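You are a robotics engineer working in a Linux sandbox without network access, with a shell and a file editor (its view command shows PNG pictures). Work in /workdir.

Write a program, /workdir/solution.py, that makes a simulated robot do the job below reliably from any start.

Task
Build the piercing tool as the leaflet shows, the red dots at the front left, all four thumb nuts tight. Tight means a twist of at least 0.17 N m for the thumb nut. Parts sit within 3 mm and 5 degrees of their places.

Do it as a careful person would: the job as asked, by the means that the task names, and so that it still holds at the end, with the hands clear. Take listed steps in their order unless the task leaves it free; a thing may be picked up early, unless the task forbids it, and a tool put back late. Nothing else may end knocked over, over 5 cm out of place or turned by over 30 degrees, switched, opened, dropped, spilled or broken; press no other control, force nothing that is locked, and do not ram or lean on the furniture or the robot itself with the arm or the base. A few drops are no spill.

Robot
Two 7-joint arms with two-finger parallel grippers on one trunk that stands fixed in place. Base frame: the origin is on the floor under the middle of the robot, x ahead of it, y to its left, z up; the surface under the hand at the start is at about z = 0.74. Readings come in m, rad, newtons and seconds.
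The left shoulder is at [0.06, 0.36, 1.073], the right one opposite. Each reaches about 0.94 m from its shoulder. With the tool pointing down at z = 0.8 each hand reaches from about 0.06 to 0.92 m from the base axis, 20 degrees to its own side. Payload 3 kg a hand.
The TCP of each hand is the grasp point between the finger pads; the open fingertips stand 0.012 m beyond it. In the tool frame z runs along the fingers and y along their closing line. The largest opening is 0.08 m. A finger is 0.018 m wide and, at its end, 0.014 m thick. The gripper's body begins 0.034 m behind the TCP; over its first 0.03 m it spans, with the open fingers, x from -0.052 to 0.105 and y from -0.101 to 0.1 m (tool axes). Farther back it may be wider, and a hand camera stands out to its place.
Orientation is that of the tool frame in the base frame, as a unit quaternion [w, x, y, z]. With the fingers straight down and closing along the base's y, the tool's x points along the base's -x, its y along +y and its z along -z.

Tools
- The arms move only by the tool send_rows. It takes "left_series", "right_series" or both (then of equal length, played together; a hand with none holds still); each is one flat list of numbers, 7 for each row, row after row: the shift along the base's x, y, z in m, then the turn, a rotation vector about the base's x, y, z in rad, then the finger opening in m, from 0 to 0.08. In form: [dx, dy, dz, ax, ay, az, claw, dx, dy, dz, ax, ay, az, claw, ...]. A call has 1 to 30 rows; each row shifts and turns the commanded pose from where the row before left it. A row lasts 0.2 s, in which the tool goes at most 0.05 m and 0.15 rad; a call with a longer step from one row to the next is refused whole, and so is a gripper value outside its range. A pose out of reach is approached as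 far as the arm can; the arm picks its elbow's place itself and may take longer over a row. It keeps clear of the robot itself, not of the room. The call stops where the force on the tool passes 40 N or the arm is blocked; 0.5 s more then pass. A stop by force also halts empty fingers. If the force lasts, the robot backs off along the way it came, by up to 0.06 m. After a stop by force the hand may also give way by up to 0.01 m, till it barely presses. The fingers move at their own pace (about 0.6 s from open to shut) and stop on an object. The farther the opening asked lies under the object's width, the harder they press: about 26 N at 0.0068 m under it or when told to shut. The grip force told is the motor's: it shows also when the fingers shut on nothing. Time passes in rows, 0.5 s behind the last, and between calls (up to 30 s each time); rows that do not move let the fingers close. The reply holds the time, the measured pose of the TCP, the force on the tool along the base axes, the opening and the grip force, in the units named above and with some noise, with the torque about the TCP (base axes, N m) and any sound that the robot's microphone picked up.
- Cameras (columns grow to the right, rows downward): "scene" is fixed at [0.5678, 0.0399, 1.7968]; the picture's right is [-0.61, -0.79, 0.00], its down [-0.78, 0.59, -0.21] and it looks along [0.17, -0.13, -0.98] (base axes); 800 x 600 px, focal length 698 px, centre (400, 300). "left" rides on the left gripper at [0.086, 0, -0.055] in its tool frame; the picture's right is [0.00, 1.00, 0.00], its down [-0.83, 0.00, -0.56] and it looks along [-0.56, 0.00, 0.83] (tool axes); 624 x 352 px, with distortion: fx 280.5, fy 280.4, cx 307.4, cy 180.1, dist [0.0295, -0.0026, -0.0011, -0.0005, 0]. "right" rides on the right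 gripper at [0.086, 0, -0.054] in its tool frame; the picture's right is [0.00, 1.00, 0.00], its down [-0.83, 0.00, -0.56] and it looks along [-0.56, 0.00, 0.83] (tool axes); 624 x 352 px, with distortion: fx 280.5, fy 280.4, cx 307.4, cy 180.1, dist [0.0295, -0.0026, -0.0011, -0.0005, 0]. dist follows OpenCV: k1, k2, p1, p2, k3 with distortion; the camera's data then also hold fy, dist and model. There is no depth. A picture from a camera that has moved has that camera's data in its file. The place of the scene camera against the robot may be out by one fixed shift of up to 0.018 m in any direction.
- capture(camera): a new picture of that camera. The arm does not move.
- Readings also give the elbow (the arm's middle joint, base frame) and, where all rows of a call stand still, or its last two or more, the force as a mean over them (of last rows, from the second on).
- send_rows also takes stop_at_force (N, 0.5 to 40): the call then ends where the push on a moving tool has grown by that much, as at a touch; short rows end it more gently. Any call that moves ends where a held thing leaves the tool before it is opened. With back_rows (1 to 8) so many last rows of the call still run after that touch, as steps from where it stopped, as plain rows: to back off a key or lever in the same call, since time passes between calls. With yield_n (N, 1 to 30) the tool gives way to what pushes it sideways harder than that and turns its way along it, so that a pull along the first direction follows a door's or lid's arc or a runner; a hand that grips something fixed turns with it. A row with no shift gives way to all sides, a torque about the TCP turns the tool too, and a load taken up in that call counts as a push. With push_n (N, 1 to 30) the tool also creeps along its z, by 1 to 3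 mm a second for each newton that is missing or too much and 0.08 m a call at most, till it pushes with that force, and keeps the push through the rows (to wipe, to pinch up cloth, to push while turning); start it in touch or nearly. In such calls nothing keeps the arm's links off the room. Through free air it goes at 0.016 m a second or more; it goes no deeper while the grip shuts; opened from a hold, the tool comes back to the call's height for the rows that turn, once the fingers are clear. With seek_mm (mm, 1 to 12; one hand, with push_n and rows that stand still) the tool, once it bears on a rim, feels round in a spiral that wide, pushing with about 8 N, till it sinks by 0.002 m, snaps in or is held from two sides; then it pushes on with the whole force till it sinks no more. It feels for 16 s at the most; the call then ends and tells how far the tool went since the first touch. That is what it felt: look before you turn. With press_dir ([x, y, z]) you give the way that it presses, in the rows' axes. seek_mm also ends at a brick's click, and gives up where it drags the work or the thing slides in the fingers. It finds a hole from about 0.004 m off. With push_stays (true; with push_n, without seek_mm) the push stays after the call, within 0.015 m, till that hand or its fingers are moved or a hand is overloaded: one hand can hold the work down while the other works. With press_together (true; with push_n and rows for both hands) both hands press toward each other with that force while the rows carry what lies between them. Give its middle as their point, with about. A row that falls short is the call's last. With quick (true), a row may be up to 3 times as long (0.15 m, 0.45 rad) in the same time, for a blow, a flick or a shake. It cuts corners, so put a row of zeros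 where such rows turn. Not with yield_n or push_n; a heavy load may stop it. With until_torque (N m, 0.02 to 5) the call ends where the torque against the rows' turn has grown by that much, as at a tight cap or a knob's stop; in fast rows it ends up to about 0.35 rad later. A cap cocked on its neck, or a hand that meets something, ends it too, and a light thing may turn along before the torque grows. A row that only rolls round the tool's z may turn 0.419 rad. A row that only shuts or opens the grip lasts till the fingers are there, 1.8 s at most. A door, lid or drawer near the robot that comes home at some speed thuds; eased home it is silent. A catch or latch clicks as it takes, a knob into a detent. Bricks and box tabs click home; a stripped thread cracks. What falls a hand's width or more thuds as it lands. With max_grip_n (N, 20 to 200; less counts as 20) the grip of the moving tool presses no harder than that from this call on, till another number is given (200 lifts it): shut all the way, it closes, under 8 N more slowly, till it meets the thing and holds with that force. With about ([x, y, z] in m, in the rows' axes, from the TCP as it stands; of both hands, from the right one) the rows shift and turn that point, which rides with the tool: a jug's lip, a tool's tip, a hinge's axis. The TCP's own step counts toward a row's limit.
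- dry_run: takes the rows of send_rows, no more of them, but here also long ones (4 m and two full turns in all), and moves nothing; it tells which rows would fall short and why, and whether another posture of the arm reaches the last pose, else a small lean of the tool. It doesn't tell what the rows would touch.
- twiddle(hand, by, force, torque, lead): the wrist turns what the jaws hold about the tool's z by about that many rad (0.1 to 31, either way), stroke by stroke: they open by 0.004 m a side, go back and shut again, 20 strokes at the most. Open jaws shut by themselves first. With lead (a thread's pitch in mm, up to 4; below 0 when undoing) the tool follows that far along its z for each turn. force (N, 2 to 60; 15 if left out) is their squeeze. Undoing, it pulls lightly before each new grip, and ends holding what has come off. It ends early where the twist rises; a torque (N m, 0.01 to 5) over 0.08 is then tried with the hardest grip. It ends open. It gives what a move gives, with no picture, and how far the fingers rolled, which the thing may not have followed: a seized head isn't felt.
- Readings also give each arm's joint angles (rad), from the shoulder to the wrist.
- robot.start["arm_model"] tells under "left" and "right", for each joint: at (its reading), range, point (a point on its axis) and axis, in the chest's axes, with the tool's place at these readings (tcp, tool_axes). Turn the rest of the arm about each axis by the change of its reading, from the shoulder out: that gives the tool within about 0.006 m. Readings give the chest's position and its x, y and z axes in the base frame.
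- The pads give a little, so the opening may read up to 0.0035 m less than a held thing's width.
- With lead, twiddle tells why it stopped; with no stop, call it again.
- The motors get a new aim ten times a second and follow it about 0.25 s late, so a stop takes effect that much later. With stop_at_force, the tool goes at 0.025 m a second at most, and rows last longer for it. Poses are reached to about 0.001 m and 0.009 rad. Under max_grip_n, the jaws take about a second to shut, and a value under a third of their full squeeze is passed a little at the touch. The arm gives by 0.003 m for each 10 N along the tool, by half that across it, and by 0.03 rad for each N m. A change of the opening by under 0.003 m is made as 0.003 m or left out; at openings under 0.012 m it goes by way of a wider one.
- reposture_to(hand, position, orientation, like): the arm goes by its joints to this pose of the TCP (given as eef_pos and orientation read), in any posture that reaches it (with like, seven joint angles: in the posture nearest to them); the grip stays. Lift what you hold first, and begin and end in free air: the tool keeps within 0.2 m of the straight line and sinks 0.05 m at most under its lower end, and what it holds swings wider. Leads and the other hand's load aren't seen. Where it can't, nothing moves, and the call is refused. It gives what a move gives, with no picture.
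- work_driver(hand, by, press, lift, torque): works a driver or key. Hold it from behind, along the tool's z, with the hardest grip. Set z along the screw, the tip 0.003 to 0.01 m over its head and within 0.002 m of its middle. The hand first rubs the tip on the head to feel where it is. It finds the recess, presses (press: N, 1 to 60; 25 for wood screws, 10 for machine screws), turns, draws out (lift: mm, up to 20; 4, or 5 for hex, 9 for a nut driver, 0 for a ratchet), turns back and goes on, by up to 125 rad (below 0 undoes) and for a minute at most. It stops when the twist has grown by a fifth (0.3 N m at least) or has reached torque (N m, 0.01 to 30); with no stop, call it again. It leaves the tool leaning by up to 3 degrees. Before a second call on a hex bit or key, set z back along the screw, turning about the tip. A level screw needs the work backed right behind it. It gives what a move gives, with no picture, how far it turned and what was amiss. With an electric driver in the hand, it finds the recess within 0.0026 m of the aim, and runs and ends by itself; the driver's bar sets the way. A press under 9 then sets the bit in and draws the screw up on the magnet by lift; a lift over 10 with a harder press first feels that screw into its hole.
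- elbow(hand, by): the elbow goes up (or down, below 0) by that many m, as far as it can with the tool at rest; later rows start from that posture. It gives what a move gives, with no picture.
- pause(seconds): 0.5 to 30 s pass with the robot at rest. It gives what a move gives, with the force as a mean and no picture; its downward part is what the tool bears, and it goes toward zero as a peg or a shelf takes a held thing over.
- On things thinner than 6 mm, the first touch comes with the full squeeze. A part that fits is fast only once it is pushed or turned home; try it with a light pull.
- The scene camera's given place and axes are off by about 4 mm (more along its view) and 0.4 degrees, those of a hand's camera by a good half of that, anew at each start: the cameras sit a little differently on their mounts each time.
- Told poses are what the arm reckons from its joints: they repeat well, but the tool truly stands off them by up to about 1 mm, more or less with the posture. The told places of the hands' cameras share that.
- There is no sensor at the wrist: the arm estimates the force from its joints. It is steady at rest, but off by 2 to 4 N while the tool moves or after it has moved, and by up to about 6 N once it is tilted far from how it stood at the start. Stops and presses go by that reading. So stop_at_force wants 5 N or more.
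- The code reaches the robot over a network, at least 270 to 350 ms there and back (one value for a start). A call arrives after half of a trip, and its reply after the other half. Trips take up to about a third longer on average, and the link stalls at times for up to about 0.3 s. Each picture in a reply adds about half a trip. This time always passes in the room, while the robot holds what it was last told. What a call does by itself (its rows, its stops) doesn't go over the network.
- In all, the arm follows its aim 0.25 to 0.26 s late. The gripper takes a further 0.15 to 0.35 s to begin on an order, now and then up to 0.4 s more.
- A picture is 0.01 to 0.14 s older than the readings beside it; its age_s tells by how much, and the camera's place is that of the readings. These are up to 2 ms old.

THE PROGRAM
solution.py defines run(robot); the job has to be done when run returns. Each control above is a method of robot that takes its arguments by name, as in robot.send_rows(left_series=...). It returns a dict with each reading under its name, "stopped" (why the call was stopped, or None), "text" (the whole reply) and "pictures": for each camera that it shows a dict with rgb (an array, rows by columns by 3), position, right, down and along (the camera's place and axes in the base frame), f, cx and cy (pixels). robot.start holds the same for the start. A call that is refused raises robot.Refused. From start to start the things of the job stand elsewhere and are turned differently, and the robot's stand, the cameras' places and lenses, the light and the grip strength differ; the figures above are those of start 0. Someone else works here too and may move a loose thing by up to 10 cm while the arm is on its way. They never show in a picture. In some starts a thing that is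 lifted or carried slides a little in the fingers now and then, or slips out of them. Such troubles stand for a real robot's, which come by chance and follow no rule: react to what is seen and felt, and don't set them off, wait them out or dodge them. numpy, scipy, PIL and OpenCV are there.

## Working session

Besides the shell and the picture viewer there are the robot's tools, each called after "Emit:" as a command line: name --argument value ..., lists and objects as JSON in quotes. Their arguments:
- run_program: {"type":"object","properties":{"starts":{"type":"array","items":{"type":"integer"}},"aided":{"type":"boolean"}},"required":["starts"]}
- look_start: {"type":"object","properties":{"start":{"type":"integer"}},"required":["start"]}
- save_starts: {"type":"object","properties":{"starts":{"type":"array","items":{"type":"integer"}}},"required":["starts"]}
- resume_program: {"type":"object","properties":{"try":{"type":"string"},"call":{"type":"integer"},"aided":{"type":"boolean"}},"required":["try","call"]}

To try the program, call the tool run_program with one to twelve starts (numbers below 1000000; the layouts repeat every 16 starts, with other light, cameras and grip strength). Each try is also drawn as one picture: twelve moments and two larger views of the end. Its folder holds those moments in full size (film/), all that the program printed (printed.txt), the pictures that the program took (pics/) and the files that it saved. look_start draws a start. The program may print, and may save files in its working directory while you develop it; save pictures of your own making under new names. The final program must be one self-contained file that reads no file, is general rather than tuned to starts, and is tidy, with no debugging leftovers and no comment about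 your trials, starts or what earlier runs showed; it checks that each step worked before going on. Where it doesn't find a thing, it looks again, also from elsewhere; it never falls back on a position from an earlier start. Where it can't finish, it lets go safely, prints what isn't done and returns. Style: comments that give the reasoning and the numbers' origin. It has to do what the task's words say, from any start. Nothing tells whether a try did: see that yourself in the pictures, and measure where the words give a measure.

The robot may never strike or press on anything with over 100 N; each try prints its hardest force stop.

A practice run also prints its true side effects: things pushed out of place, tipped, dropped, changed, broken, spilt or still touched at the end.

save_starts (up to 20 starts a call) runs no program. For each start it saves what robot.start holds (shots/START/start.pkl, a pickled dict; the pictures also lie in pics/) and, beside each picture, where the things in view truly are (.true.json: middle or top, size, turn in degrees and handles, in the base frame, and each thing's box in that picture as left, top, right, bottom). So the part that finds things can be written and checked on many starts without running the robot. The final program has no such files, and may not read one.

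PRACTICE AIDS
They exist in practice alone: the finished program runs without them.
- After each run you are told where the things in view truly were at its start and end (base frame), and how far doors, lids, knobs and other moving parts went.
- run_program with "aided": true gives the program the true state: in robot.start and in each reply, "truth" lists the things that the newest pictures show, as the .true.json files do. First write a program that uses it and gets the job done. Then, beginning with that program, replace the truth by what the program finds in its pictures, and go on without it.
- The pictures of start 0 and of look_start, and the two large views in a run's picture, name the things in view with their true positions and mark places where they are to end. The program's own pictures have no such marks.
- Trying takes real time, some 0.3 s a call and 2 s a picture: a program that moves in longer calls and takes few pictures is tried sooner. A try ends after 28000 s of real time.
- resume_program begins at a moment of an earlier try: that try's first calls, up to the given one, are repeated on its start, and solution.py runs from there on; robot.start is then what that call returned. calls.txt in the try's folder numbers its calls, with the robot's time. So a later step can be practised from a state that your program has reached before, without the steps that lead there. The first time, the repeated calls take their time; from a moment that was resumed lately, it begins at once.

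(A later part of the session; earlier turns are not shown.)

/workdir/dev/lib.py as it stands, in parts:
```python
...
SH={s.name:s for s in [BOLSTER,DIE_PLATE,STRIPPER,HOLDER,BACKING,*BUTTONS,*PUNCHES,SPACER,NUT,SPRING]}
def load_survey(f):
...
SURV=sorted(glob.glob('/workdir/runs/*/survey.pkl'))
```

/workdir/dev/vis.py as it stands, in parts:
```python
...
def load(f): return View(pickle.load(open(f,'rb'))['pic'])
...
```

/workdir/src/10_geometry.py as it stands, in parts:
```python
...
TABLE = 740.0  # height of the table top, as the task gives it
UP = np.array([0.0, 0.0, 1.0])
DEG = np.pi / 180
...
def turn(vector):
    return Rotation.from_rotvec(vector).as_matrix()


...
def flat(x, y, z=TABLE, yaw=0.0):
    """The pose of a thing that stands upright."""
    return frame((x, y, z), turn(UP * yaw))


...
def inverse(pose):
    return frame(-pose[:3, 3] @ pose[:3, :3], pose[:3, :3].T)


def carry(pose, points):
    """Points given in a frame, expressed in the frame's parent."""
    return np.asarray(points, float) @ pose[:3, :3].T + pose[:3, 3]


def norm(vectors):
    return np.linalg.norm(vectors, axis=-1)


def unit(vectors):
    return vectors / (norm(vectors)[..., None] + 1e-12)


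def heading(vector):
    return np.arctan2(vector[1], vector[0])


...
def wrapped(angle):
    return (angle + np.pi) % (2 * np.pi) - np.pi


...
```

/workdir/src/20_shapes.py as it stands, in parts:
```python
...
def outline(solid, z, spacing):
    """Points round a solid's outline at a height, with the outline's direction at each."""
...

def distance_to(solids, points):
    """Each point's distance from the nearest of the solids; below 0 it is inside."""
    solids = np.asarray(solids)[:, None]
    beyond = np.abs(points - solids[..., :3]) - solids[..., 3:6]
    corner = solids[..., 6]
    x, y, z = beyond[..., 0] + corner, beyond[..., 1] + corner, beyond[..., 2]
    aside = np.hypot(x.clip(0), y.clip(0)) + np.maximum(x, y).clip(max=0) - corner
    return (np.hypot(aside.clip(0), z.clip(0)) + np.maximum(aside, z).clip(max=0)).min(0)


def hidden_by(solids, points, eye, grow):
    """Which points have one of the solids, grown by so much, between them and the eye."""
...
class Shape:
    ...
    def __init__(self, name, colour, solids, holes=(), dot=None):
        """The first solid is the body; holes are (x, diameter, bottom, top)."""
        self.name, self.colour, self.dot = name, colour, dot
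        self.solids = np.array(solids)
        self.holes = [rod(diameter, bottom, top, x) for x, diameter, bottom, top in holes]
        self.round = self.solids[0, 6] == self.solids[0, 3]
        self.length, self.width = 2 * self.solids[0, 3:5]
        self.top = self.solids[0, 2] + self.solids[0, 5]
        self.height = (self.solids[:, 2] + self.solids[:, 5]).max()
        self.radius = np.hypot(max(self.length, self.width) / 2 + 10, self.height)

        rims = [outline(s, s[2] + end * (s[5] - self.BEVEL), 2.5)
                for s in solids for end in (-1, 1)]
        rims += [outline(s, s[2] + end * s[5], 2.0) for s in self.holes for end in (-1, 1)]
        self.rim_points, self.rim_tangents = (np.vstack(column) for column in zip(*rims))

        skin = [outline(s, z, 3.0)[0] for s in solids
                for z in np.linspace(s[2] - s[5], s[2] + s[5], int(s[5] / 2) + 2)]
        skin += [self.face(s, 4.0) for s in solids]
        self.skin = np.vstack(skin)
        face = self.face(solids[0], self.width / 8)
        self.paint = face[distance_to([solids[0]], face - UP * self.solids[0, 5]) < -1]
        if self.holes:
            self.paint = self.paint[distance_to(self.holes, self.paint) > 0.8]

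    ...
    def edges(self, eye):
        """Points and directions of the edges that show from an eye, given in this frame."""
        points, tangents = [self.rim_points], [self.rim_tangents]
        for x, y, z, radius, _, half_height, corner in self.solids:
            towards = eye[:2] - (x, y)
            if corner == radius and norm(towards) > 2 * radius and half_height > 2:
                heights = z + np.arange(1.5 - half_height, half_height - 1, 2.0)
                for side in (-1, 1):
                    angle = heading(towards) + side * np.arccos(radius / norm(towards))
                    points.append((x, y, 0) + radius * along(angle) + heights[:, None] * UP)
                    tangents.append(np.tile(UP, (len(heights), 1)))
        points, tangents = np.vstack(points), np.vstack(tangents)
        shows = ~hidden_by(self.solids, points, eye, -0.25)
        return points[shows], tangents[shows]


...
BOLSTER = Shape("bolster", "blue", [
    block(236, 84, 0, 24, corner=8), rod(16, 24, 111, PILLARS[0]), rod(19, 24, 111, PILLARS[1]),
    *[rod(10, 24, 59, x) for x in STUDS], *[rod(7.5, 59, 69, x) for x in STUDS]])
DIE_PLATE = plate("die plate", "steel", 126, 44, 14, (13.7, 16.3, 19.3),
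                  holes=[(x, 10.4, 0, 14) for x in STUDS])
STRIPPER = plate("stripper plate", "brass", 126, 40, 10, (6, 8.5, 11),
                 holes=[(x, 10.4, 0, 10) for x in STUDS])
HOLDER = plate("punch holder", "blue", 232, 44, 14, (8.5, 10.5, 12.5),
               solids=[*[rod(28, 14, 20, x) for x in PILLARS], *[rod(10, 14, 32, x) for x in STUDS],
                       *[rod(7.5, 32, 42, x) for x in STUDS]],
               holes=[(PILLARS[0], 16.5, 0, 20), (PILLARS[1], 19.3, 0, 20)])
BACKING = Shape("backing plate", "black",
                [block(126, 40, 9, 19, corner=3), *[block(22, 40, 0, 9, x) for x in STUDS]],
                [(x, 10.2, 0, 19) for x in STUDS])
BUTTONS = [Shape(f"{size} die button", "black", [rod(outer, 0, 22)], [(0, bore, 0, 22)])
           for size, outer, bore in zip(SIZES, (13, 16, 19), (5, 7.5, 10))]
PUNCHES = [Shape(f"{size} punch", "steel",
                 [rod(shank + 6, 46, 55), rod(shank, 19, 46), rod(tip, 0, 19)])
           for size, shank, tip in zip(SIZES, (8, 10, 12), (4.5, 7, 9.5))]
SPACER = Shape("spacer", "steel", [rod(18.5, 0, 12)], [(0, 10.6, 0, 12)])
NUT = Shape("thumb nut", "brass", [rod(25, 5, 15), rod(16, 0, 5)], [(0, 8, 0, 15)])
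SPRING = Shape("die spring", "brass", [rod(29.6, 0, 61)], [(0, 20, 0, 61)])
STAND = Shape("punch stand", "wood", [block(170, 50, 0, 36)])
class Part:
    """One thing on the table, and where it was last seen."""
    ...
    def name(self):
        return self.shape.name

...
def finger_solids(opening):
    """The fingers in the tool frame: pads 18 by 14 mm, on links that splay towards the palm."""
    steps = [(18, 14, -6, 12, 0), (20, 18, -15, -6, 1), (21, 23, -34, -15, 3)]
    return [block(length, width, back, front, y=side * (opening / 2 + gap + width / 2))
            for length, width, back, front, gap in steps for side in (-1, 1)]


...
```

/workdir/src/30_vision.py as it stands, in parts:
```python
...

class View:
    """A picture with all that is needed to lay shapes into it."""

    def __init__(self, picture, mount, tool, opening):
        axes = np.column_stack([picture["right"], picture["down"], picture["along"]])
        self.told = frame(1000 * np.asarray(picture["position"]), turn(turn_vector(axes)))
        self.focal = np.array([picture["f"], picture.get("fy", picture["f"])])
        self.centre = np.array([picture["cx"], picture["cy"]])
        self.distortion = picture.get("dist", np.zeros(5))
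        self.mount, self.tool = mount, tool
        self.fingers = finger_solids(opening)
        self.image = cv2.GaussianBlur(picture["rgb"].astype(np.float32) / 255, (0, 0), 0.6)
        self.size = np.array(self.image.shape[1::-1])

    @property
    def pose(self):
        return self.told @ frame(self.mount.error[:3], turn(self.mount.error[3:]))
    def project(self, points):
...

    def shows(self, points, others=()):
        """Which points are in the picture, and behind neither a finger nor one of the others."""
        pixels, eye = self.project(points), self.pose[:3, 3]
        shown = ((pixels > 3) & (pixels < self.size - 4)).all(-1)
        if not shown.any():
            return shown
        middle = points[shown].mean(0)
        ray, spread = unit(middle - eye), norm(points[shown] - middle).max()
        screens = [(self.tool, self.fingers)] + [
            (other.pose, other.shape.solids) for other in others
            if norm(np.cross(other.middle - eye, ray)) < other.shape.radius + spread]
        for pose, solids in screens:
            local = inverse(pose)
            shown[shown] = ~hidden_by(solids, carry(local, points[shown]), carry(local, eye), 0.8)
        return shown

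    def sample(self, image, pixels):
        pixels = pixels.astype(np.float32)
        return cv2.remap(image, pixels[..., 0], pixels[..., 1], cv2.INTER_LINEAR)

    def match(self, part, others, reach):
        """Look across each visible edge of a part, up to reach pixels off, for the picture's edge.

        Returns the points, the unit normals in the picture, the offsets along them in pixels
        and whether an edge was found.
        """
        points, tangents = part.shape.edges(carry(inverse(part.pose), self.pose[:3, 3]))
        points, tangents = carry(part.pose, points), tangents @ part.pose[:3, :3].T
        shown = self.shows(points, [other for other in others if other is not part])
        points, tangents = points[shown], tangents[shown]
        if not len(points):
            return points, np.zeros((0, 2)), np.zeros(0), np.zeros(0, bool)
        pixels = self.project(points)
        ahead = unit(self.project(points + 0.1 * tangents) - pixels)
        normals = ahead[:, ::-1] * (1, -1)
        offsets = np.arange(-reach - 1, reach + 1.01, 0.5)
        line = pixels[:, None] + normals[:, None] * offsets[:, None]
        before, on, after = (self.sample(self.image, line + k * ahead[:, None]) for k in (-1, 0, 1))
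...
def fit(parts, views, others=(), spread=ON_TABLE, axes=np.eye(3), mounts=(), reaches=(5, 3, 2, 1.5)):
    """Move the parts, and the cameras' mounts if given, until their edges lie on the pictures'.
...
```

View /workdir/v/a.png

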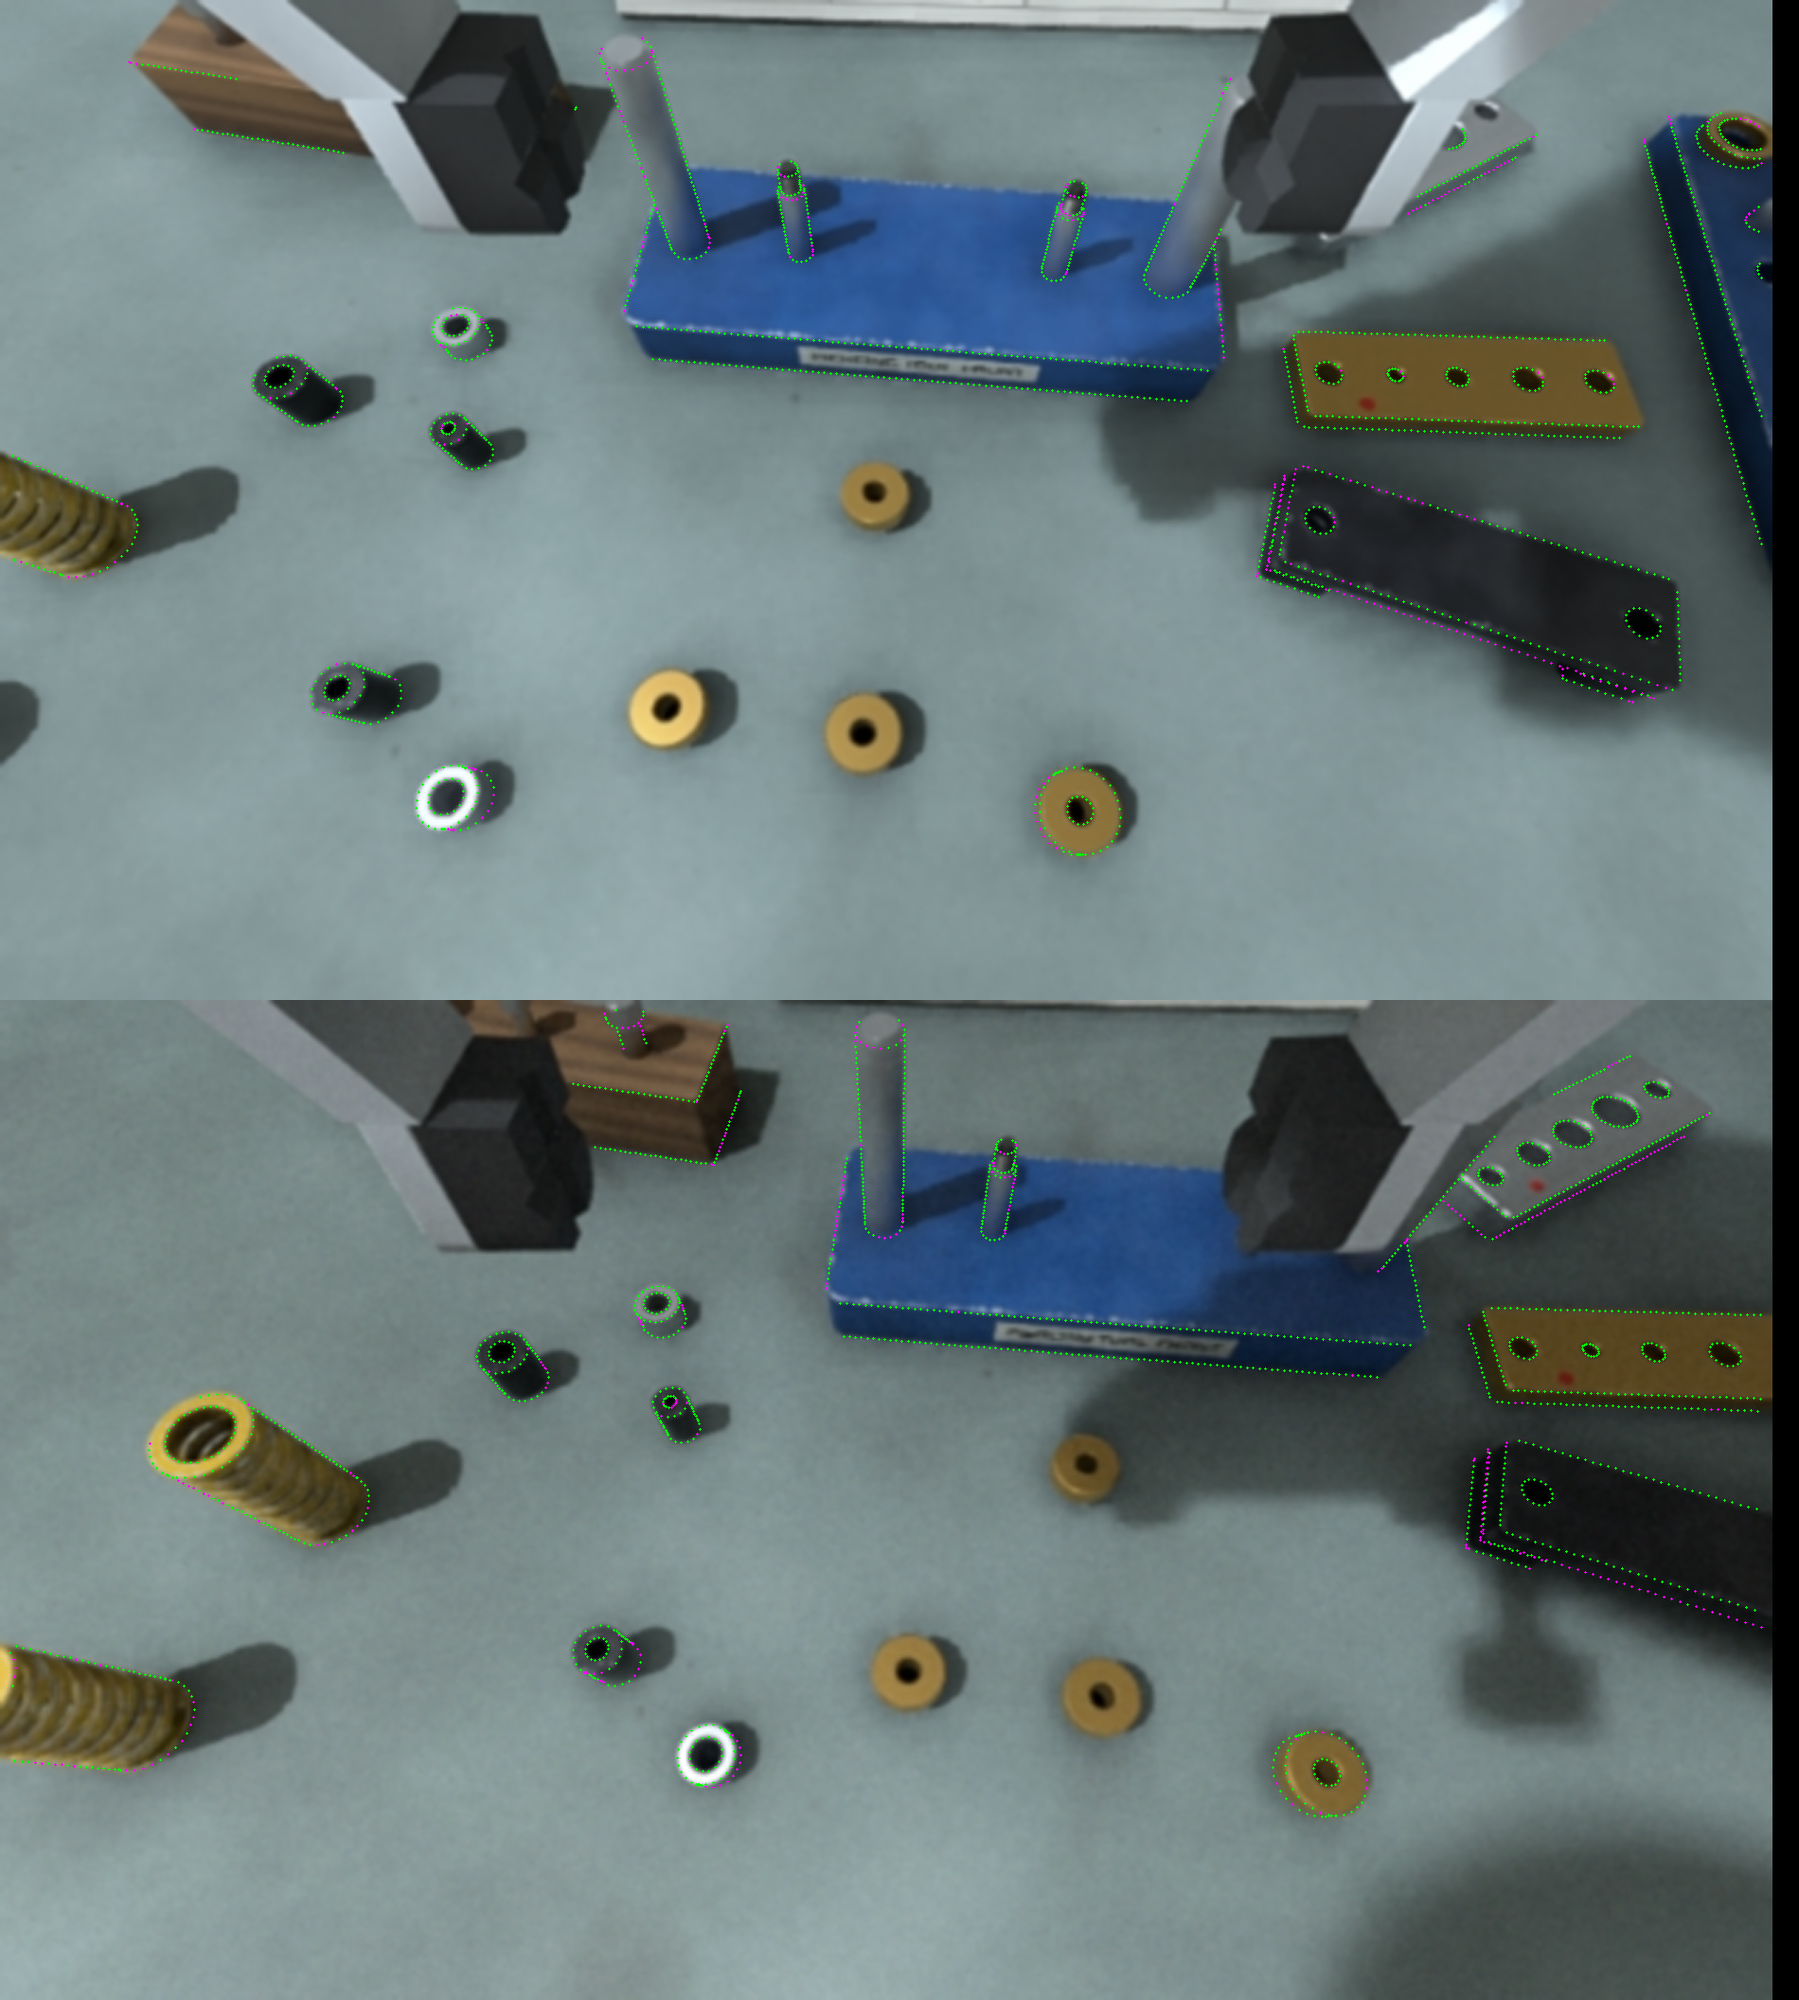

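```bash
cd /workdir; sed -i 's/points, eye, -0.25)/points, eye, -0.1 - self.BEVEL)/' src/20_shapes.py; cat > dev/s2.py <<'E'
exec(open('/workdir/dev/lib.py').read())
F=pickle.load(open('/workdir/dev/fits.pkl','rb')); SH['punch stand']=STAND
from collections import defaultdict
D=defaultdict(list)
G=np.array([(x,y,TABLE) for x in range(570,970,8) for y in range(-600,350,8)],float)
for f in SURV:
    V,M,_=load_survey(f)
    for k in M: M[k].error=F[f][0][k]
    P=[Part(SH[n],T) for n,T in F[f][1]]
    for v in V:
        def col(p):
            c=np.log(v.sample(v.image,v.project(p)[None])[0]+0.02); return np.c_[c[:,0]-c[:,1],c[:,2]-c[:,1],c[:,1]]
        t=col(G[v.shows(G)]); ref=np.median(t,0); ref[2]=np.percentile(t[:,2],70)
        D['ref'].append(ref[None]); D['table'].append(col(G[v.shows(G,P)])-ref)
        for p in P:
            q=carry(p.pose,p.shape.paint); q=q[v.shows(q,[o for o in P if o is not p])]
            if len(q)>5: D[p.name].append(np.median(col(q)-ref,0)[None])
            if p.shape.dot:
                q=carry(p.pose,[p.shape.dot])
                if v.shows(q,[o for o in P if o is not p])[0]: D['dot '+p.name].append(col(q)-ref)
for k,v in D.items():
    v=np.vstack(v); print('%-20s %5d'%(k,len(v)),*[np.percentile(v[:,i],[2,15,50,85,98]) for i in range(3)])
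E
python3 dev/s2.py
```

```text
ref                    143 [-0.15 -0.13 -0.09 -0.05 -0.01] [-0.11 -0.09 -0.04  0.01  0.03] [-0.77 -0.72 -0.65 -0.54 -0.43]
table                308027 [-0.02 -0.01 -0.    0.01  0.04] [-0.08 -0.02 -0.    0.01  0.02] [-1.   -0.41 -0.03  0.06  0.15]
bolster                138 [-0.43 -0.4  -0.33 -0.22 -0.14] [0.34 0.4  0.45 0.49 0.5 ] [-1.27 -1.   -0.54 -0.28 -0.14]
die plate               93 [0.08 0.08 0.08 0.09 0.1 ] [-0.02 -0.    0.01  0.01  0.02] [-0.35 -0.24 -0.08  0.06  0.17]
stripper plate          90 [0.32 0.33 0.34 0.35 0.36] [-0.71 -0.68 -0.65 -0.62 -0.58] [-0.73 -0.6  -0.28 -0.11  0.07]
dot stripper plate      85 [0.57 0.69 0.83 0.94 1.02] [-0.67 -0.6  -0.49 -0.41 -0.35] [-1.26 -1.02 -0.58 -0.38 -0.14]
punch holder            47 [-0.44 -0.43 -0.37 -0.27 -0.22] [0.37 0.41 0.46 0.49 0.5 ] [-1.24 -1.08 -0.69 -0.6  -0.53]
dot punch holder        32 [0.45 0.68 0.82 0.99 1.04] [0.16 0.22 0.26 0.35 0.41] [-1.47 -1.23 -0.88 -0.75 -0.65]
backing plate           85 [0.08 0.08 0.09 0.1  0.11] [-0.01  0.01  0.05  0.06  0.07] [-1.74 -1.51 -1.21 -0.92 -0.65]
small die button        83 [0.04 0.05 0.07 0.08 0.08] [-0.01  0.03  0.05  0.06  0.07] [-1.51 -1.08 -0.84 -0.56  0.12]
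small punch             60 [0.07 0.08 0.08 0.09 0.1 ] [-0.03  0.01  0.01  0.02  0.06] [-0.54 -0.23  0.04  0.21  0.61]
medium die button       94 [0.03 0.05 0.06 0.08 0.09] [-0.01  0.02  0.04  0.06  0.07] [-1.69 -1.3  -0.88 -0.47  0.07]
medium punch            65 [0.06 0.08 0.08 0.09 0.1 ] [-0.02 -0.    0.01  0.02  0.05] [-0.48 -0.3   0.02  0.17  0.51]
large die button        83 [0.05 0.06 0.07 0.08 0.09] [0.01 0.03 0.04 0.06 0.07] [-1.62 -1.22 -0.91 -0.7  -0.11]
large punch             57 [0.07 0.08 0.08 0.08 0.09] [0.   0.01 0.02 0.04 0.06] [-0.36 -0.07  0.1   0.33  0.62]
spacer                 173 [0.05 0.07 0.08 0.09 0.13] [-0.01  0.01  0.03  0.05  0.08] [-0.48 -0.11  0.29  0.55  0.65]
die spring             112 [0.19 0.24 0.26 0.27 0.28] [-0.93 -0.82 -0.71 -0.51 -0.26] [0.16 0.2  0.24 0.33 0.45]
thumb nut               81 [0.1  0.27 0.32 0.33 0.34] [-0.65 -0.62 -0.57 -0.49 -0.22] [-0.63 -0.38 -0.07  0.38  0.56]
punch stand            101 [0.32 0.33 0.34 0.34 0.36] [-0.3  -0.27 -0.26 -0.25 -0.24] [-1.   -0.46 -0.37 -0.26 -0.17]
dot die plate           64 [0.45 0.58 0.72 0.92 1.09] [-0.07 -0.05 -0.02 -0.01  0.01] [-1.08 -0.75 -0.56 -0.34 -0.19]
```

```bash
cd /workdir; python3 - <<'E'
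import re
s=open('src/30_vision.py').read()
s=s.replace('''class View:
    """A picture''','''# Colours as logs of red over green, of blue over green and of brightness, each less the table's
# in the same picture, which takes out light and colour cast. Ranges as measured on the parts.
COLOURS = {
    "blue": ((-0.60, 0.22, -9), (-0.08, 0.70, 9)),
    "brass": ((0.05, -1.20, -9), (0.45, -0.36, 9)),
    "wood": ((0.22, -0.38, -9), (0.45, -0.15, 9)),
    "steel": ((0.045, -0.06, -0.7), (0.16, 0.12, 9)),
    "black": ((0.02, -0.02, -9), (0.18, 0.16, -0.3)),
    "red": ((0.45, -0.80, -9), (9, 0.60, 9)),
}
# The stretch of the table between its front edge and the leaflet, as far as the arms reach.
AREA_LOW, AREA_HIGH = np.array([540.0, -680.0]), np.array([1000.0, 440.0])


def area_grid(step, z):
    x, y = np.meshgrid(*map(np.arange, AREA_LOW, AREA_HIGH, (step, step)), indexing="ij")
    return np.stack([x, y, np.full(x.shape, z)], -1)


class View:
    """A picture''')
s=s.replace('''        self.mount, self.tool = mount, tool
        self.fingers = finger_solids(opening)
        self.image = cv2.GaussianBlur(picture["rgb"].astype(np.float32) / 255, (0, 0), 0.6)
        self.size = np.array(self.image.shape[1::-1])
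''','''        self.mount, self.tool = mount, tool
        corners = np.array(list(itertools.product((-1, 1), repeat=3)))
        self.fingers = [carry(tool, solid[:3] + corners * (np.array(solid[3:6]) + 0.8))
                        for solid in finger_solids(opening)]
        self.image = cv2.GaussianBlur(picture["rgb"].astype(np.float32) / 255, (0, 0), 0.6)
        self.tints = None
''')
a=s.index('    def shows('); b=s.index('    def match(')
s=s[:a]+'''    def shows(self, points, others=()):
        """Which points are in the picture, and behind neither a finger nor one of the others."""
        clear = np.zeros(self.image.shape[:2], np.uint8)
        clear[3:-3, 3:-3] = 1
        for corners in self.project(np.array(self.fingers)):
            cv2.fillConvexPoly(clear, cv2.convexHull(corners.round().astype(np.int32)), 0)
        pixels = self.project(points).round().astype(int).clip(0, np.flip(clear.shape) - 1)
        shown, eye = clear[pixels[..., 1], pixels[..., 0]] > 0, self.pose[:3, 3]
        if others and shown.any():
            middle = points[shown].mean(0)
            ray, spread = unit(middle - eye), norm(points[shown] - middle).max()
            for other in others:
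                if norm(np.cross(other.middle - eye, ray)) < other.shape.radius + spread:
                    local = inverse(other.pose)
                    shown[shown] = ~hidden_by(other.shape.solids, carry(local, points[shown]),
                                              carry(local, eye), 0.8)
        return shown

    @staticmethod
    def sample(image, pixels):
        pixels = np.atleast_3d(pixels.T).T.astype(np.float32)
        return cv2.remap(image, pixels[..., 0], pixels[..., 1], cv2.INTER_LINEAR)

    def has_colour(self, colour, points):
        if self.tints is None:
            red, green, blue = cv2.split(np.log(cv2.GaussianBlur(self.image, (0, 0), 0.7) + 0.02))
            tints = cv2.merge([red - green, blue - green, green])
            grid = area_grid(6, TABLE)
            table = self.sample(tints, self.project(grid))[self.shows(grid)]
            # Shadows outnumber highlights, so the lit table lies above the median brightness.
            self.tints = tints - np.float32([*np.median(table[:, :2], 0),
                                             np.percentile(table[:, 2], 70)])
        low, high = COLOURS[colour]
        tints = self.sample(self.tints, self.project(points)).reshape(points.shape)
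        return ((tints > low) & (tints < high)).all(-1)

'''+s[b:]
s+='''def support(part, views, others=()):
    """The shares of a part's edges and of its colour that the pictures bear out."""
    edges, paint = [[]], [[]]
    others = [other for other in others if other is not part]
    for view in views:
        _, _, offsets, found = view.match(part, others, 2)
        edges.append(found & (np.abs(offsets) < 0.8))
        points = carry(part.pose, part.shape.paint)
        paint.append(view.has_colour(part.shape.colour, points)[view.shows(points, others)])
    edges, paint = np.concatenate(edges), np.concatenate(paint)
    return edges.sum() / (len(edges) + 5), paint.sum() / (len(paint) + 2)


def proposals(shape, views, known, base=TABLE):
    """Upright poses, best first, where the views agree on a shape's colour within its outline."""
    step = 1.5 if shape.round else 3.0
    grid = area_grid(step, base + shape.top)
    shown = [view.shows(grid) for view in views]
    votes = sum(seen & view.has_colour(shape.colour, grid) for view, seen in zip(views, shown))
    evidence = votes / (sum(shown) + 0.3)
    for other in known:
        taken = distance_to(other.shape.solids, carry(inverse(other.pose), grid[evidence > 0]
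                                                      * (1, 1, 0) + UP * (base + 8))) < 0
        evidence[evidence > 0] *= ~taken

    body = np.array(shape.solids[0])
    inside = shape.paint[::max(1, len(shape.paint) // 60), :2]
    around = outline(body + (0, 0, 0, 4, 4, 0, 4), 0, 3 if shape.round else 8)[0][:, :2]
    span = int(shape.width / step) | 1
    cells = np.argwhere(cv2.blur(evidence, (span, span)) > 0.15)
    scored = []
    for yaw in [0] if shape.round else np.arange(-180, 0, 3) * DEG:
        def mean(points):
            at = cells[:, None] + (points @ turn(UP * yaw)[:2, :2].T / step).round().astype(int)
            at = at.clip(0, np.array(evidence.shape) - 1)
            return evidence[at[..., 0], at[..., 1]].mean(1)
        scored.append(np.column_stack([mean(inside) - 0.7 * mean(around), cells,
                                       np.full(len(cells), yaw)]))
    scored = np.vstack(scored)
    while len(scored) and scored[:, 0].max() > 0.15:
        best = scored[scored[:, 0].argmax()]
        yield flat(*(AREA_LOW + step * best[1:3]), base, best[3]), best[0]
        scored = scored[step * norm(scored[:, 1:3] - best[1:3]) > 0.8 * shape.width]


'''
open('src/30_vision.py','w').write(s)
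E
cat > dev/s3.py <<'E'
exec(open('/workdir/dev/lib.py').read())
F=pickle.load(open('/workdir/dev/fits.pkl','rb')); SH['punch stand']=STAND
for f in SURV[:2]+SURV[6:7]:
    V,M,_=load_survey(f); print(f)
    T=[Part(SH[n],T) for n,T in F[f][1]]
    known=[]
    for sh,n in [(BOLSTER,1),(HOLDER,1),(STAND,1),(STRIPPER,1),(DIE_PLATE,1),(BACKING,1),(SPRING,2),(NUT,4),(BUTTONS[1],3),(SPACER,2),(PUNCHES[1],3)]:
        t=time.time(); out=[]; new=[]
        for pose,sc in itertools.islice(proposals(sh,V,[k for k in known if not(sh in PUNCHES and k.shape is STAND)],TABLE+6*(sh in PUNCHES)),n+2):
            p=Part(sh,pose); m0=p.middle
            if sh is BOLSTER and not new: fit([p],V,mounts=list(M.values()),reaches=(12,9,6,4,3,2))
            else: fit([p],V,known)
            d=min(norm((p.middle-q.middle)[:2]) for q in T)
            out.append('%.2f(m%.1f d%.1f e%.2f c%.2f)'%(sc,norm(p.middle-m0),d,*support(p,V,known))); new.append(p)
        known+=new[:n]
        print('%-14s %.1fs'%(sh.name[:14],time.time()-t),*out)
E
python3 dev/s3.py
```

```text
/workdir/runs/009_start0/survey.pkl
bolster        1.2s 0.67(m3.7 d0.1 e0.80 c0.88) 0.47(m4.2 d68.0 e0.28 c0.66) 0.46(m2.2 d19.0 e0.18 c0.51)
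punch holder   0.6s 0.61(m0.8 d0.2 e0.79 c0.82) 0.47(m1.5 d34.8 e0.16 c0.70) 0.47(m2.2 d36.3 e0.39 c0.74)
punch stand    0.4s 0.64(m2.7 d0.1 e0.82 c0.85) 0.51(m1.5 d8.1 e0.51 c0.68) 0.45(m1.7 d12.3 e0.57 c0.67)
stripper plate 0.4s 0.89(m0.7 d0.1 e0.90 c0.98) 0.61(m2.2 d33.7 e0.39 c0.71) 0.59(m1.8 d34.1 e0.45 c0.78)
die plate      0.3s 0.92(m1.4 d0.0 e0.80 c0.97) 0.50(m3.1 d34.3 e0.33 c0.59) 0.47(m2.1 d37.9 e0.31 c0.54)
backing plate  0.4s 0.88(m2.6 d0.1 e0.68 c0.99) 0.61(m1.6 d31.2 e0.35 c0.83) 0.61(m2.4 d31.8 e0.30 c0.73)
die spring     0.4s 0.77(m0.8 d0.0 e0.88 c0.98) 0.69(m3.8 d0.1 e0.90 c0.85) 0.46(m2.5 d151.3 e0.16 c0.50) 0.41(m3.5 d227.0 e0.07 c0.77)
thumb nut      0.6s 0.84(m0.7 d0.1 e0.76 c0.92) 0.79(m0.7 d49.5 e0.72 c0.88) 0.74(m0.9 d103.4 e0.80 c0.82) 0.69(m1.4 d148.6 e0.72 c0.81) 0.32(m1.3 d22.1 e0.13 c0.08) 0.30(m4.3 d20.2 e0.09 c0.06)
medium die but 0.5s 0.80(m0.6 d0.8 e0.48 c0.90) 0.77(m0.6 d0.0 e0.79 c0.89) 0.61(m2.5 d36.3 e0.11 c0.80) 0.60(m2.8 d37.7 e0.15 c0.79) 0.59(m1.3 d35.8 e0.09 c0.97)
spacer         0.4s 0.95(m0.6 d0.0 e0.76 c0.98) 0.90(m0.7 d0.1 e0.72 c0.98) 0.43(m3.8 d209.1 e0.19 c0.72) 0.36(m6.7 d229.6 e0.10 c0.56)
medium punch   0.6s 0.90(m0.2 d0.3 e0.66 c0.99) 0.85(m0.9 d1.0 e0.39 c0.99) 0.85(m0.8 d1.3 e0.47 c0.92) 0.63(m2.2 d28.9 e0.20 c0.84) 0.60(m1.1 d29.7 e0.20 c0.97)
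/workdir/runs/010_start17/survey.pkl
bolster        1.0s 0.67(m2.1 d0.1 e0.81 c0.85) 0.48(m1.9 d15.9 e0.14 c0.54) 0.47(m2.1 d74.4 e0.26 c0.63)
punch holder   0.6s 0.63(m2.0 d0.0 e0.87 c0.84) 0.49(m1.7 d34.9 e0.16 c0.77) 0.49(m1.3 d36.0 e0.15 c0.77)
punch stand    0.4s 0.66(m3.1 d0.1 e0.79 c0.89) 0.48(m1.2 d10.2 e0.50 c0.68) 0.47(m2.5 d4.1 e0.49 c0.64)
stripper plate 0.5s 0.85(m2.2 d0.0 e0.91 c0.98) 0.61(m1.0 d33.2 e0.44 c0.77) 0.55(m0.9 d33.7 e0.46 c0.76)
die plate      0.5s 0.89(m1.7 d0.1 e0.85 c0.97) 0.69(m2.2 d66.0 e0.25 c0.94) 0.61(m3.0 d85.5 e0.17 c0.86)
backing plate  0.4s 0.92(m0.4 d0.1 e0.72 c1.00) 0.63(m2.3 d32.0 e0.30 c0.73) 0.61(m0.4 d34.2 e0.39 c0.77)
die spring     0.4s 0.76(m0.7 d0.1 e0.76 c0.96) 0.70(m1.1 d0.1 e0.81 c0.90) 0.42(m5.5 d251.4 e0.05 c0.42) 0.38(m0.9 d236.8 e0.03 c0.45)
thumb nut      0.6s 0.89(m0.8 d0.1 e0.81 c0.98) 0.87(m0.7 d94.7 e0.75 c0.92) 0.74(m1.6 d57.5 e0.81 c0.84) 0.68(m0.9 d101.1 e0.78 c0.79) 0.39(m1.8 d23.4 e0.05 c0.06) 0.35(m4.9 d18.4 e0.19 c0.50)
medium die but 0.5s 0.91(m1.2 d0.6 e0.48 c0.98) 0.80(m1.6 d0.1 e0.79 c0.82) 0.62(m2.3 d34.5 e0.12 c0.97) 0.61(m1.2 d35.1 e0.12 c0.97) 0.60(m4.1 d37.9 e0.11 c0.68)
spacer         0.5s 0.95(m0.5 d0.1 e0.75 c0.98) 0.95(m0.3 d0.1 e0.76 c0.98) 0.53(m2.4 d64.0 e0.16 c0.93) 0.52(m1.9 d176.3 e0.17 c0.72)
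medium punch   0.6s 0.85(m0.9 d1.2 e0.42 c0.99) 0.80(m0.6 d0.9 e0.33 c0.90) 0.73(m1.9 d0.0 e0.59 c0.98) 0.62(m1.9 d91.4 e0.23 c0.81) 0.58(m2.7 d35.4 e0.20 c0.96)
/workdir/runs/010_start22/survey.pkl
bolster        1.0s 0.70(m0.9 d0.0 e0.79 c0.87) 0.50(m0.9 d11.6 e0.11 c0.51) 0.49(m1.4 d68.4 e0.28 c0.67)
punch holder   0.6s 0.61(m4.6 d0.4 e0.62 c0.80) 0.50(m0.7 d40.0 e0.30 c0.72) 0.49(m1.4 d30.9 e0.16 c0.67)
punch stand    0.3s 0.68(m2.6 d0.2 e0.78 c0.88) 0.57(m2.7 d7.8 e0.47 c0.71) 0.47(m1.3 d9.2 e0.55 c0.72)
stripper plate 0.4s 0.87(m3.1 d0.1 e0.87 c0.98) 0.62(m1.9 d33.4 e0.43 c0.78) 0.61(m1.6 d35.3 e0.35 c0.72)
die plate      0.5s 0.91(m1.3 d0.1 e0.85 c0.98) 0.61(m2.9 d55.5 e0.29 c0.93) 0.56(m2.5 d211.5 e0.23 c0.77)
backing plate  0.5s 0.90(m1.1 d0.1 e0.63 c0.97) 0.64(m1.9 d30.3 e0.32 c0.77) 0.63(m2.3 d31.7 e0.28 c0.74)
die spring     0.4s 0.80(m1.5 d0.1 e0.82 c0.93) 0.75(m2.4 d0.1 e0.80 c0.85) 0.57(m0.5 d208.2 e0.12 c0.48) 0.41(m2.0 d210.7 e0.06 c0.61)
thumb nut      0.6s 0.73(m0.6 d66.0 e0.82 c0.81) 0.70(m1.1 d0.1 e0.78 c0.78) 0.69(m1.2 d125.8 e0.83 c0.79) 0.52(m1.8 d136.0 e0.81 c0.62) 0.39(m5.8 d17.6 e0.21 c0.46) 0.30(m7.8 d20.5 e0.00 c0.00)
medium die but 0.5s 0.92(m1.3 d1.3 e0.54 c0.98) 0.75(m1.7 d0.1 e0.68 c0.77) 0.65(m0.3 d37.0 e0.09 c0.95) 0.64(m1.6 d2.1 e0.46 c0.54) 0.60(m4.3 d39.0 e0.12 c0.79)
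spacer         0.5s 0.93(m0.6 d0.1 e0.79 c0.98) 0.89(m0.8 d0.2 e0.74 c0.98) 0.52(m1.1 d78.2 e0.24 c0.84) 0.50(m2.8 d185.0 e0.16 c0.88)
medium punch   0.5s 0.89(m0.8 d0.2 e0.60 c0.98) 0.81(m0.8 d1.2 e0.34 c0.97) 0.81(m1.2 d0.9 e0.37 c0.82) 0.61(m1.8 d194.7 e0.17 c0.90) 0.61(m1.6 d177.4 e0.17 c0.92)
```

```bash
cd /workdir; python3 - <<'E'
s=open('src/30_vision.py').read()
s=s.replace('''    def shows(self, points, others=()):
        """Which points are in the picture, and behind neither a finger nor one of the others."""
        clear = np.zeros(self.image.shape[:2], np.uint8)
        clear[3:-3, 3:-3] = 1
        for corners in self.project(np.array(self.fingers)):
            cv2.fillConvexPoly(clear, cv2.convexHull(corners.round().astype(np.int32)), 0)
''','''    def shows(self, points, others=(), blots=()):
        """Which points are in the picture, and behind neither a finger nor one of the others.

        Blots are parts whose whole image is left out, whatever lies before or behind.
        """
        clear = np.zeros(self.image.shape[:2], np.uint8)
        clear[3:-3, 3:-3] = 1
        for hull in self.fingers + [carry(p.pose, hull) for p in blots for hull in p.shape.hulls]:
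            hull = hull[carry(inverse(self.pose), hull)[:, 2] > 10]
            if len(hull):
                pixels = self.project(hull).round().astype(np.int32)
                cv2.fillConvexPoly(clear, cv2.convexHull(pixels), 0)
''')
s=s.replace('''        corners = np.array(list(itertools.product((-1, 1), repeat=3)))
        self.fingers = [carry(tool, solid[:3] + corners * (np.array(solid[3:6]) + 0.8))
                        for solid in finger_solids(opening)]
''','''        self.fingers = [carry(tool, hull_of(solid)) for solid in finger_solids(opening)]
''')
a=s.index('    shown = [view.shows(grid) for'); b=s.index('    body = np.array(shape.solids[0])')
s=s[:a]+'''    blots = [part for part in known if base == TABLE or part.shape is not STAND]
    shown = [view.shows(grid, blots=blots) for view in views]
    votes = sum(seen & view.has_colour(shape.colour, grid) for view, seen in zip(views, shown))
    evidence = votes / (sum(shown) + 0.3)

'''+s[b:]
s=s.replace("yield flat(*(AREA_LOW + step * best[1:3]), base, best[3]), best[0]","yield flat(*(AREA_LOW + step * best[1:3]), base, best[3])")
s+='''def dot_share(part, views):
    """In what share of the views that look onto a plate's red dot it shows there."""
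    dot = carry(part.pose, [part.shape.dot])
    votes = [view.has_colour("red", dot)[0] for view in views if view.shows(dot)[0]]
    return sum(votes) / (len(votes) + 0.5)


def search(wanted, views, known, base=TABLE):
    """Give the wanted parts, which all look alike but for their size, the best places seen."""
    shapes = list(dict.fromkeys(part.shape for part in wanted))
    found = []
    places = proposals(shapes[len(shapes) // 2], views, known, base)
    for pose in itertools.islice(places, len(wanted) + 2):
        for shape in shapes:
            for half_turns in (0, 1) if shape.dot else (0,):
                trial = Part(shape, pose @ flat(0, 0, 0, np.pi * half_turns))
                fit([trial], views, known)
                edges, paint = support(trial, views, known)
                if edges > 0.5 and paint > 0.4:
                    found.append((edges + (dot_share(trial, views) if shape.dot else 0), trial))
    placed = []
    for _, trial in sorted(found, key=lambda entry: -entry[0]):
        free = [part for part in wanted if part.shape is trial.shape and part not in placed]
        if free and all(norm(trial.middle - part.middle) > 12 for part in placed):
            free[0].pose = trial.pose
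            placed.append(free[0])
    return placed


'''
open('src/30_vision.py','w').write(s)
s=open('src/20_shapes.py').read()
s=s.replace('''def distance_to(solids''','''def hull_of(solid, grow=0.8):
    """Points whose convex hull covers a solid."""
    solid = np.array(solid) + grow * np.array([0, 0, 0, 1, 1, 1, 1])
    return np.vstack([outline(solid, solid[2] + end * solid[5], 20)[0] for end in (-1, 1)])


def distance_to(solids''')
s=s.replace('''        skin = [outline''','''        self.hulls = [hull_of(solid) for solid in solids]
        skin = [outline''')
open('src/20_shapes.py','w').write(s)
E
cat > dev/s3.py <<'E'
exec(open('/workdir/dev/lib.py').read())
F=pickle.load(open('/workdir/dev/fits.pkl','rb')); SH['punch stand']=STAND
for f in SURV:
    V,M,_=load_survey(f); t=time.time()
    T=[Part(SH[n],T) for n,T in F[f][1]]
    b=Part(BOLSTER,next(proposals(BOLSTER,V,[])))
    fit([b],V,mounts=list(M.values()),reaches=(12,9,6,4,3,2)); known=[b]
    for g in [[HOLDER],[STAND],[STRIPPER],[DIE_PLATE],[BACKING],[SPRING]*2,[NUT]*4,BUTTONS,[SPACER]*2,PUNCHES]:
        known+=search([Part(s) for s in g],V,known,TABLE+6*(g is PUNCHES))
    fit(known,V,mounts=list(M.values()),reaches=(3,2,1.5,1.5))
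    err=[min([(norm(p.middle-q.middle)+(0 if p.shape.round else 10*abs(wrapped(heading(p.pose[:3,0])-heading(q.pose[:3,0]))))) for p in known if p.shape is q.shape]+[99]) for q in T]
    print(f.split('/')[-2],len(known),'%.1fs'%(time.time()-t),'maxerr %.2f'%max(err),T[np.argmax(err)].name,' '.join('%2d'%(100*support(p,V,known)[0]) for p in known))
E
python3 dev/s3.py
```

```text
009_start0 20 9.4s maxerr 0.07 medium punch 79 81 89 93 82 70 89 89 84 78 81 78 83 79 81 79 78 74 68 64
010_start17 20 9.4s maxerr 0.07 backing plate 80 87 88 90 86 71 87 87 81 78 79 75 79 83 77 78 77 73 65 63
010_start18 20 10.7s maxerr 0.11 thumb nut 78 77 89 94 80 59 90 87 79 82 80 61 85 79 78 78 72 68 65 66
010_start19 20 10.6s maxerr 0.06 backing plate 77 81 90 90 83 69 87 87 84 82 79 74 79 74 70 77 76 70 69 66
010_start20 19 10.5s maxerr 99.00 punch holder 76 80 91 85 61 83 83 81 78 79 71 77 73 73 81 69 63 64 65
010_start21 19 10.1s maxerr 99.00 punch holder 76 92 88 72 62 85 84 79 86 74 73 83 73 74 77 77 67 67 64
010_start22 20 10.2s maxerr 0.10 punch stand 78 73 83 87 85 63 83 81 83 81 82 77 82 72 65 81 80 62 64 62
010_start23 20 10.5s maxerr 0.08 thumb nut 83 84 93 96 90 73 91 89 85 85 83 71 87 84 84 81 82 73 73 66
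010_start24 20 10.7s maxerr 0.05 punch holder 75 78 88 92 82 71 84 81 81 83 77 73 74 64 62 77 73 64 63 56
010_start25 19 10.5s maxerr 99.00 punch holder 79 88 93 87 67 90 87 85 84 82 78 79 76 68 80 74 75 67 65
010_start26 19 9.9s maxerr 99.00 punch holder 75 87 89 85 70 80 74 84 80 82 77 71 71 70 77 70 70 66 62
010_start27 19 10.3s maxerr 99.00 punch holder 80 91 90 80 64 91 82 83 82 79 70 84 79 67 78 75 69 71 64
010_start28 20 10.5s maxerr 0.11 small punch 83 82 93 93 86 71 91 88 86 86 83 74 88 86 81 82 77 66 66 63
```

```bash
cd /workdir; cat > dev/s4.py <<'E'
exec(open('/workdir/dev/lib.py').read())
F=pickle.load(open('/workdir/dev/fits.pkl','rb')); SH['punch stand']=STAND
for f in [SURV[i] for i in(4,5,9,10,11)]:
    V,M,_=load_survey(f); t=time.time()
    T=[Part(SH[n],T) for n,T in F[f][1]]
    b=Part(BOLSTER,next(proposals(BOLSTER,V,[])))
    fit([b],V,mounts=list(M.values()),reaches=(12,9,6,4,3,2)); known=[b]
    h=[p for p in T if p.shape is HOLDER][0]; print(h.middle,heading(h.pose[:3,0])/DEG,support(h,V,known))
    for pose in itertools.islice(proposals(HOLDER,V,known),3):
        p=Part(HOLDER,pose); print('  ',p.middle,heading(p.pose[:3,0])/DEG,end=' '); fit([p],V,known); print(p.middle,support(p,V,known))
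E
python3 dev/s4.py
```

```text
[ 821.99 -510.09  761.  ] 28.060495120807968 (np.float64(0.7223360655737705), np.float64(0.776657060518732))
   [ 816. -500.  761.] -153.0 [ 817.74 -501.56  761.  ] (np.float64(0.2736585365853659), np.float64(0.8663967611336032))
   [ 780. -518.  761.] -162.0 [ 781.02 -519.15  761.  ] (np.float64(0.1609392898052692), np.float64(0.7748776508972267))
   [ 846. -479.  761.] -153.0 [ 845.07 -480.19  761.  ] (np.float64(0.14439655172413793), np.float64(0.660486674391657))
[ 725.99 -511.    761.  ] 15.170718885063504 (np.float64(0.691812865497076), np.float64(0.8250377073906485))
   [ 723. -500.  761.] -165.0 [ 724.15 -501.29  761.  ] (np.float64(0.269273127753304), np.float64(0.8335724533715926))
   [ 690. -518.  761.] -171.0 [ 690.2  -519.36  761.  ] (np.float64(0.16656230432060112), np.float64(0.766721044045677))
   [ 759. -491.  761.] -159.0 [ 758.4  -492.15  761.  ] (np.float64(0.10868510431829209), np.float64(0.7133676092544987))
[ 793.05 -510.04  761.  ] 24.505651878328013 (np.float64(0.6962962962962963), np.float64(0.7908587257617729))
   [ 789. -500.  761.] -156.0 [ 789.15 -500.85  761.  ] (np.float64(0.3025936599423631), np.float64(0.8771021992238034))
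   [ 759. -521.  761.] -159.0 [ 760.76 -524.41  761.  ] (np.float64(0.37802071346375143), np.float64(0.7792))
   [ 822. -485.  761.] -156.0 [ 821.78 -486.07  761.  ] (np.float64(0.19391802556192156), np.float64(0.7304964539007093))
[ 701.77 -509.81  761.  ] 2.5441008719453477 (np.float64(0.6901408450704225), np.float64(0.8051529790660226))
   [ 702. -497.  761.] -177.0 [ 701.85 -497.35  761.  ] (np.float64(0.23535851122058019), np.float64(0.8098693759071117))
   [ 663. -512.  761.] -180.0 [ 664.73 -511.43  761.  ] (np.float64(0.38522427440633245), np.float64(0.7466442953020134))
   [ 738. -500.  761.] -171.0 [ 737.74 -501.38  761.  ] (np.float64(0.18972332015810275), np.float64(0.7199413489736071))
[ 821.52 -503.48  761.  ] -3.9307944718539662 (np.float64(0.6086486486486486), np.float64(0.8023952095808383))
   [ 816. -494.  761.] -9.0 [ 817.82 -496.03  761.  ] (np.float64(0.26455301455301455), np.float64(0.8137535816618912))
   [ 852. -503.  761.] -3.0 [ 848.87 -505.28  761.  ] (np.float64(0.38602520045819017), np.float64(0.7735849056603774))
   [ 777. -491.  761.] -12.0 [ 777.32 -491.3   761.  ] (np.float64(0.15781167806417676), np.float64(0.680731364275668))
```

```bash
cd /workdir; python3 - <<'E'
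s=open('src/30_vision.py').read()
a=s.index('    for pose in itertools.islice(places'); b=s.index('    placed = []')
s=s[:a]+'''    for pose, shape in itertools.product(itertools.islice(places, len(wanted) + 2), shapes):
        # A plate seen from one side only seems nearer than it is, as its flank has its colour.
        for aside, end in itertools.product([0] if shape.round else [0, -8, 8],
                                            [0, np.pi] if shape.dot else [0]):
            trial = Part(shape, pose @ flat(0, aside, 0, end))
            fit([trial], views, known)
            edges, paint = support(trial, views, known)
            if edges > 0.5 and paint > 0.4:
                found.append((edges + (dot_share(trial, views) if shape.dot else 0), trial))
'''+s[b:]
s=s.replace("itertools.islice(places, len(wanted) + 2), shapes)","itertools.islice(places, tries), shapes)")
s=s.replace("    places = proposals(shapes[len(shapes) // 2], views, known, base)\n","    places = proposals(shapes[len(shapes) // 2], views, known, base)\n    tries = len(wanted) + (3 if shapes[0].round else 1)\n")
open('src/30_vision.py','w').write(s)
E
python3 dev/s3.py
```

```text
009_start0 20 13.8s maxerr 0.07 medium punch 79 81 89 93 82 70 89 89 84 78 81 78 83 79 81 79 78 74 68 64
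010_start17 20 13.7s maxerr 0.07 backing plate 80 87 88 90 86 71 87 87 81 78 79 75 79 83 77 78 77 73 65 63
010_start18 20 13.7s maxerr 0.11 thumb nut 78 77 89 94 80 59 90 87 79 82 80 61 85 79 78 78 72 68 65 66
010_start19 20 13.8s maxerr 0.06 backing plate 77 81 90 90 83 69 87 87 84 82 79 74 79 74 70 77 76 70 69 66
010_start20 20 14.4s maxerr 0.11 large punch 76 77 80 91 86 62 83 83 81 77 79 70 77 74 73 81 70 62 64 65
010_start21 20 13.7s maxerr 0.07 punch holder 76 72 91 89 72 62 85 84 78 85 73 72 82 73 74 78 76 67 67 64
010_start22 20 14.1s maxerr 0.10 punch stand 78 73 83 87 85 63 83 81 83 81 82 77 82 72 65 81 80 62 64 62
010_start23 20 14.6s maxerr 0.09 thumb nut 83 84 93 96 90 73 90 90 85 86 83 72 87 84 84 81 82 73 73 66
010_start24 20 14.2s maxerr 0.05 punch holder 75 78 88 92 82 71 84 81 81 83 77 73 74 64 62 77 73 64 63 56
010_start25 20 13.6s maxerr 0.10 large punch 79 76 88 93 87 67 91 87 85 85 81 78 80 77 68 80 74 75 68 66
010_start26 20 13.3s maxerr 0.07 backing plate 75 81 85 90 86 71 80 73 84 81 82 75 68 70 69 77 71 70 65 61
010_start27 19 13.0s maxerr 99.00 punch holder 80 91 90 80 64 91 82 83 82 79 70 84 79 67 78 75 69 71 64
010_start28 20 13.5s maxerr 0.11 small punch 83 82 93 93 86 71 91 88 86 86 83 74 88 86 81 82 77 66 66 63
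```

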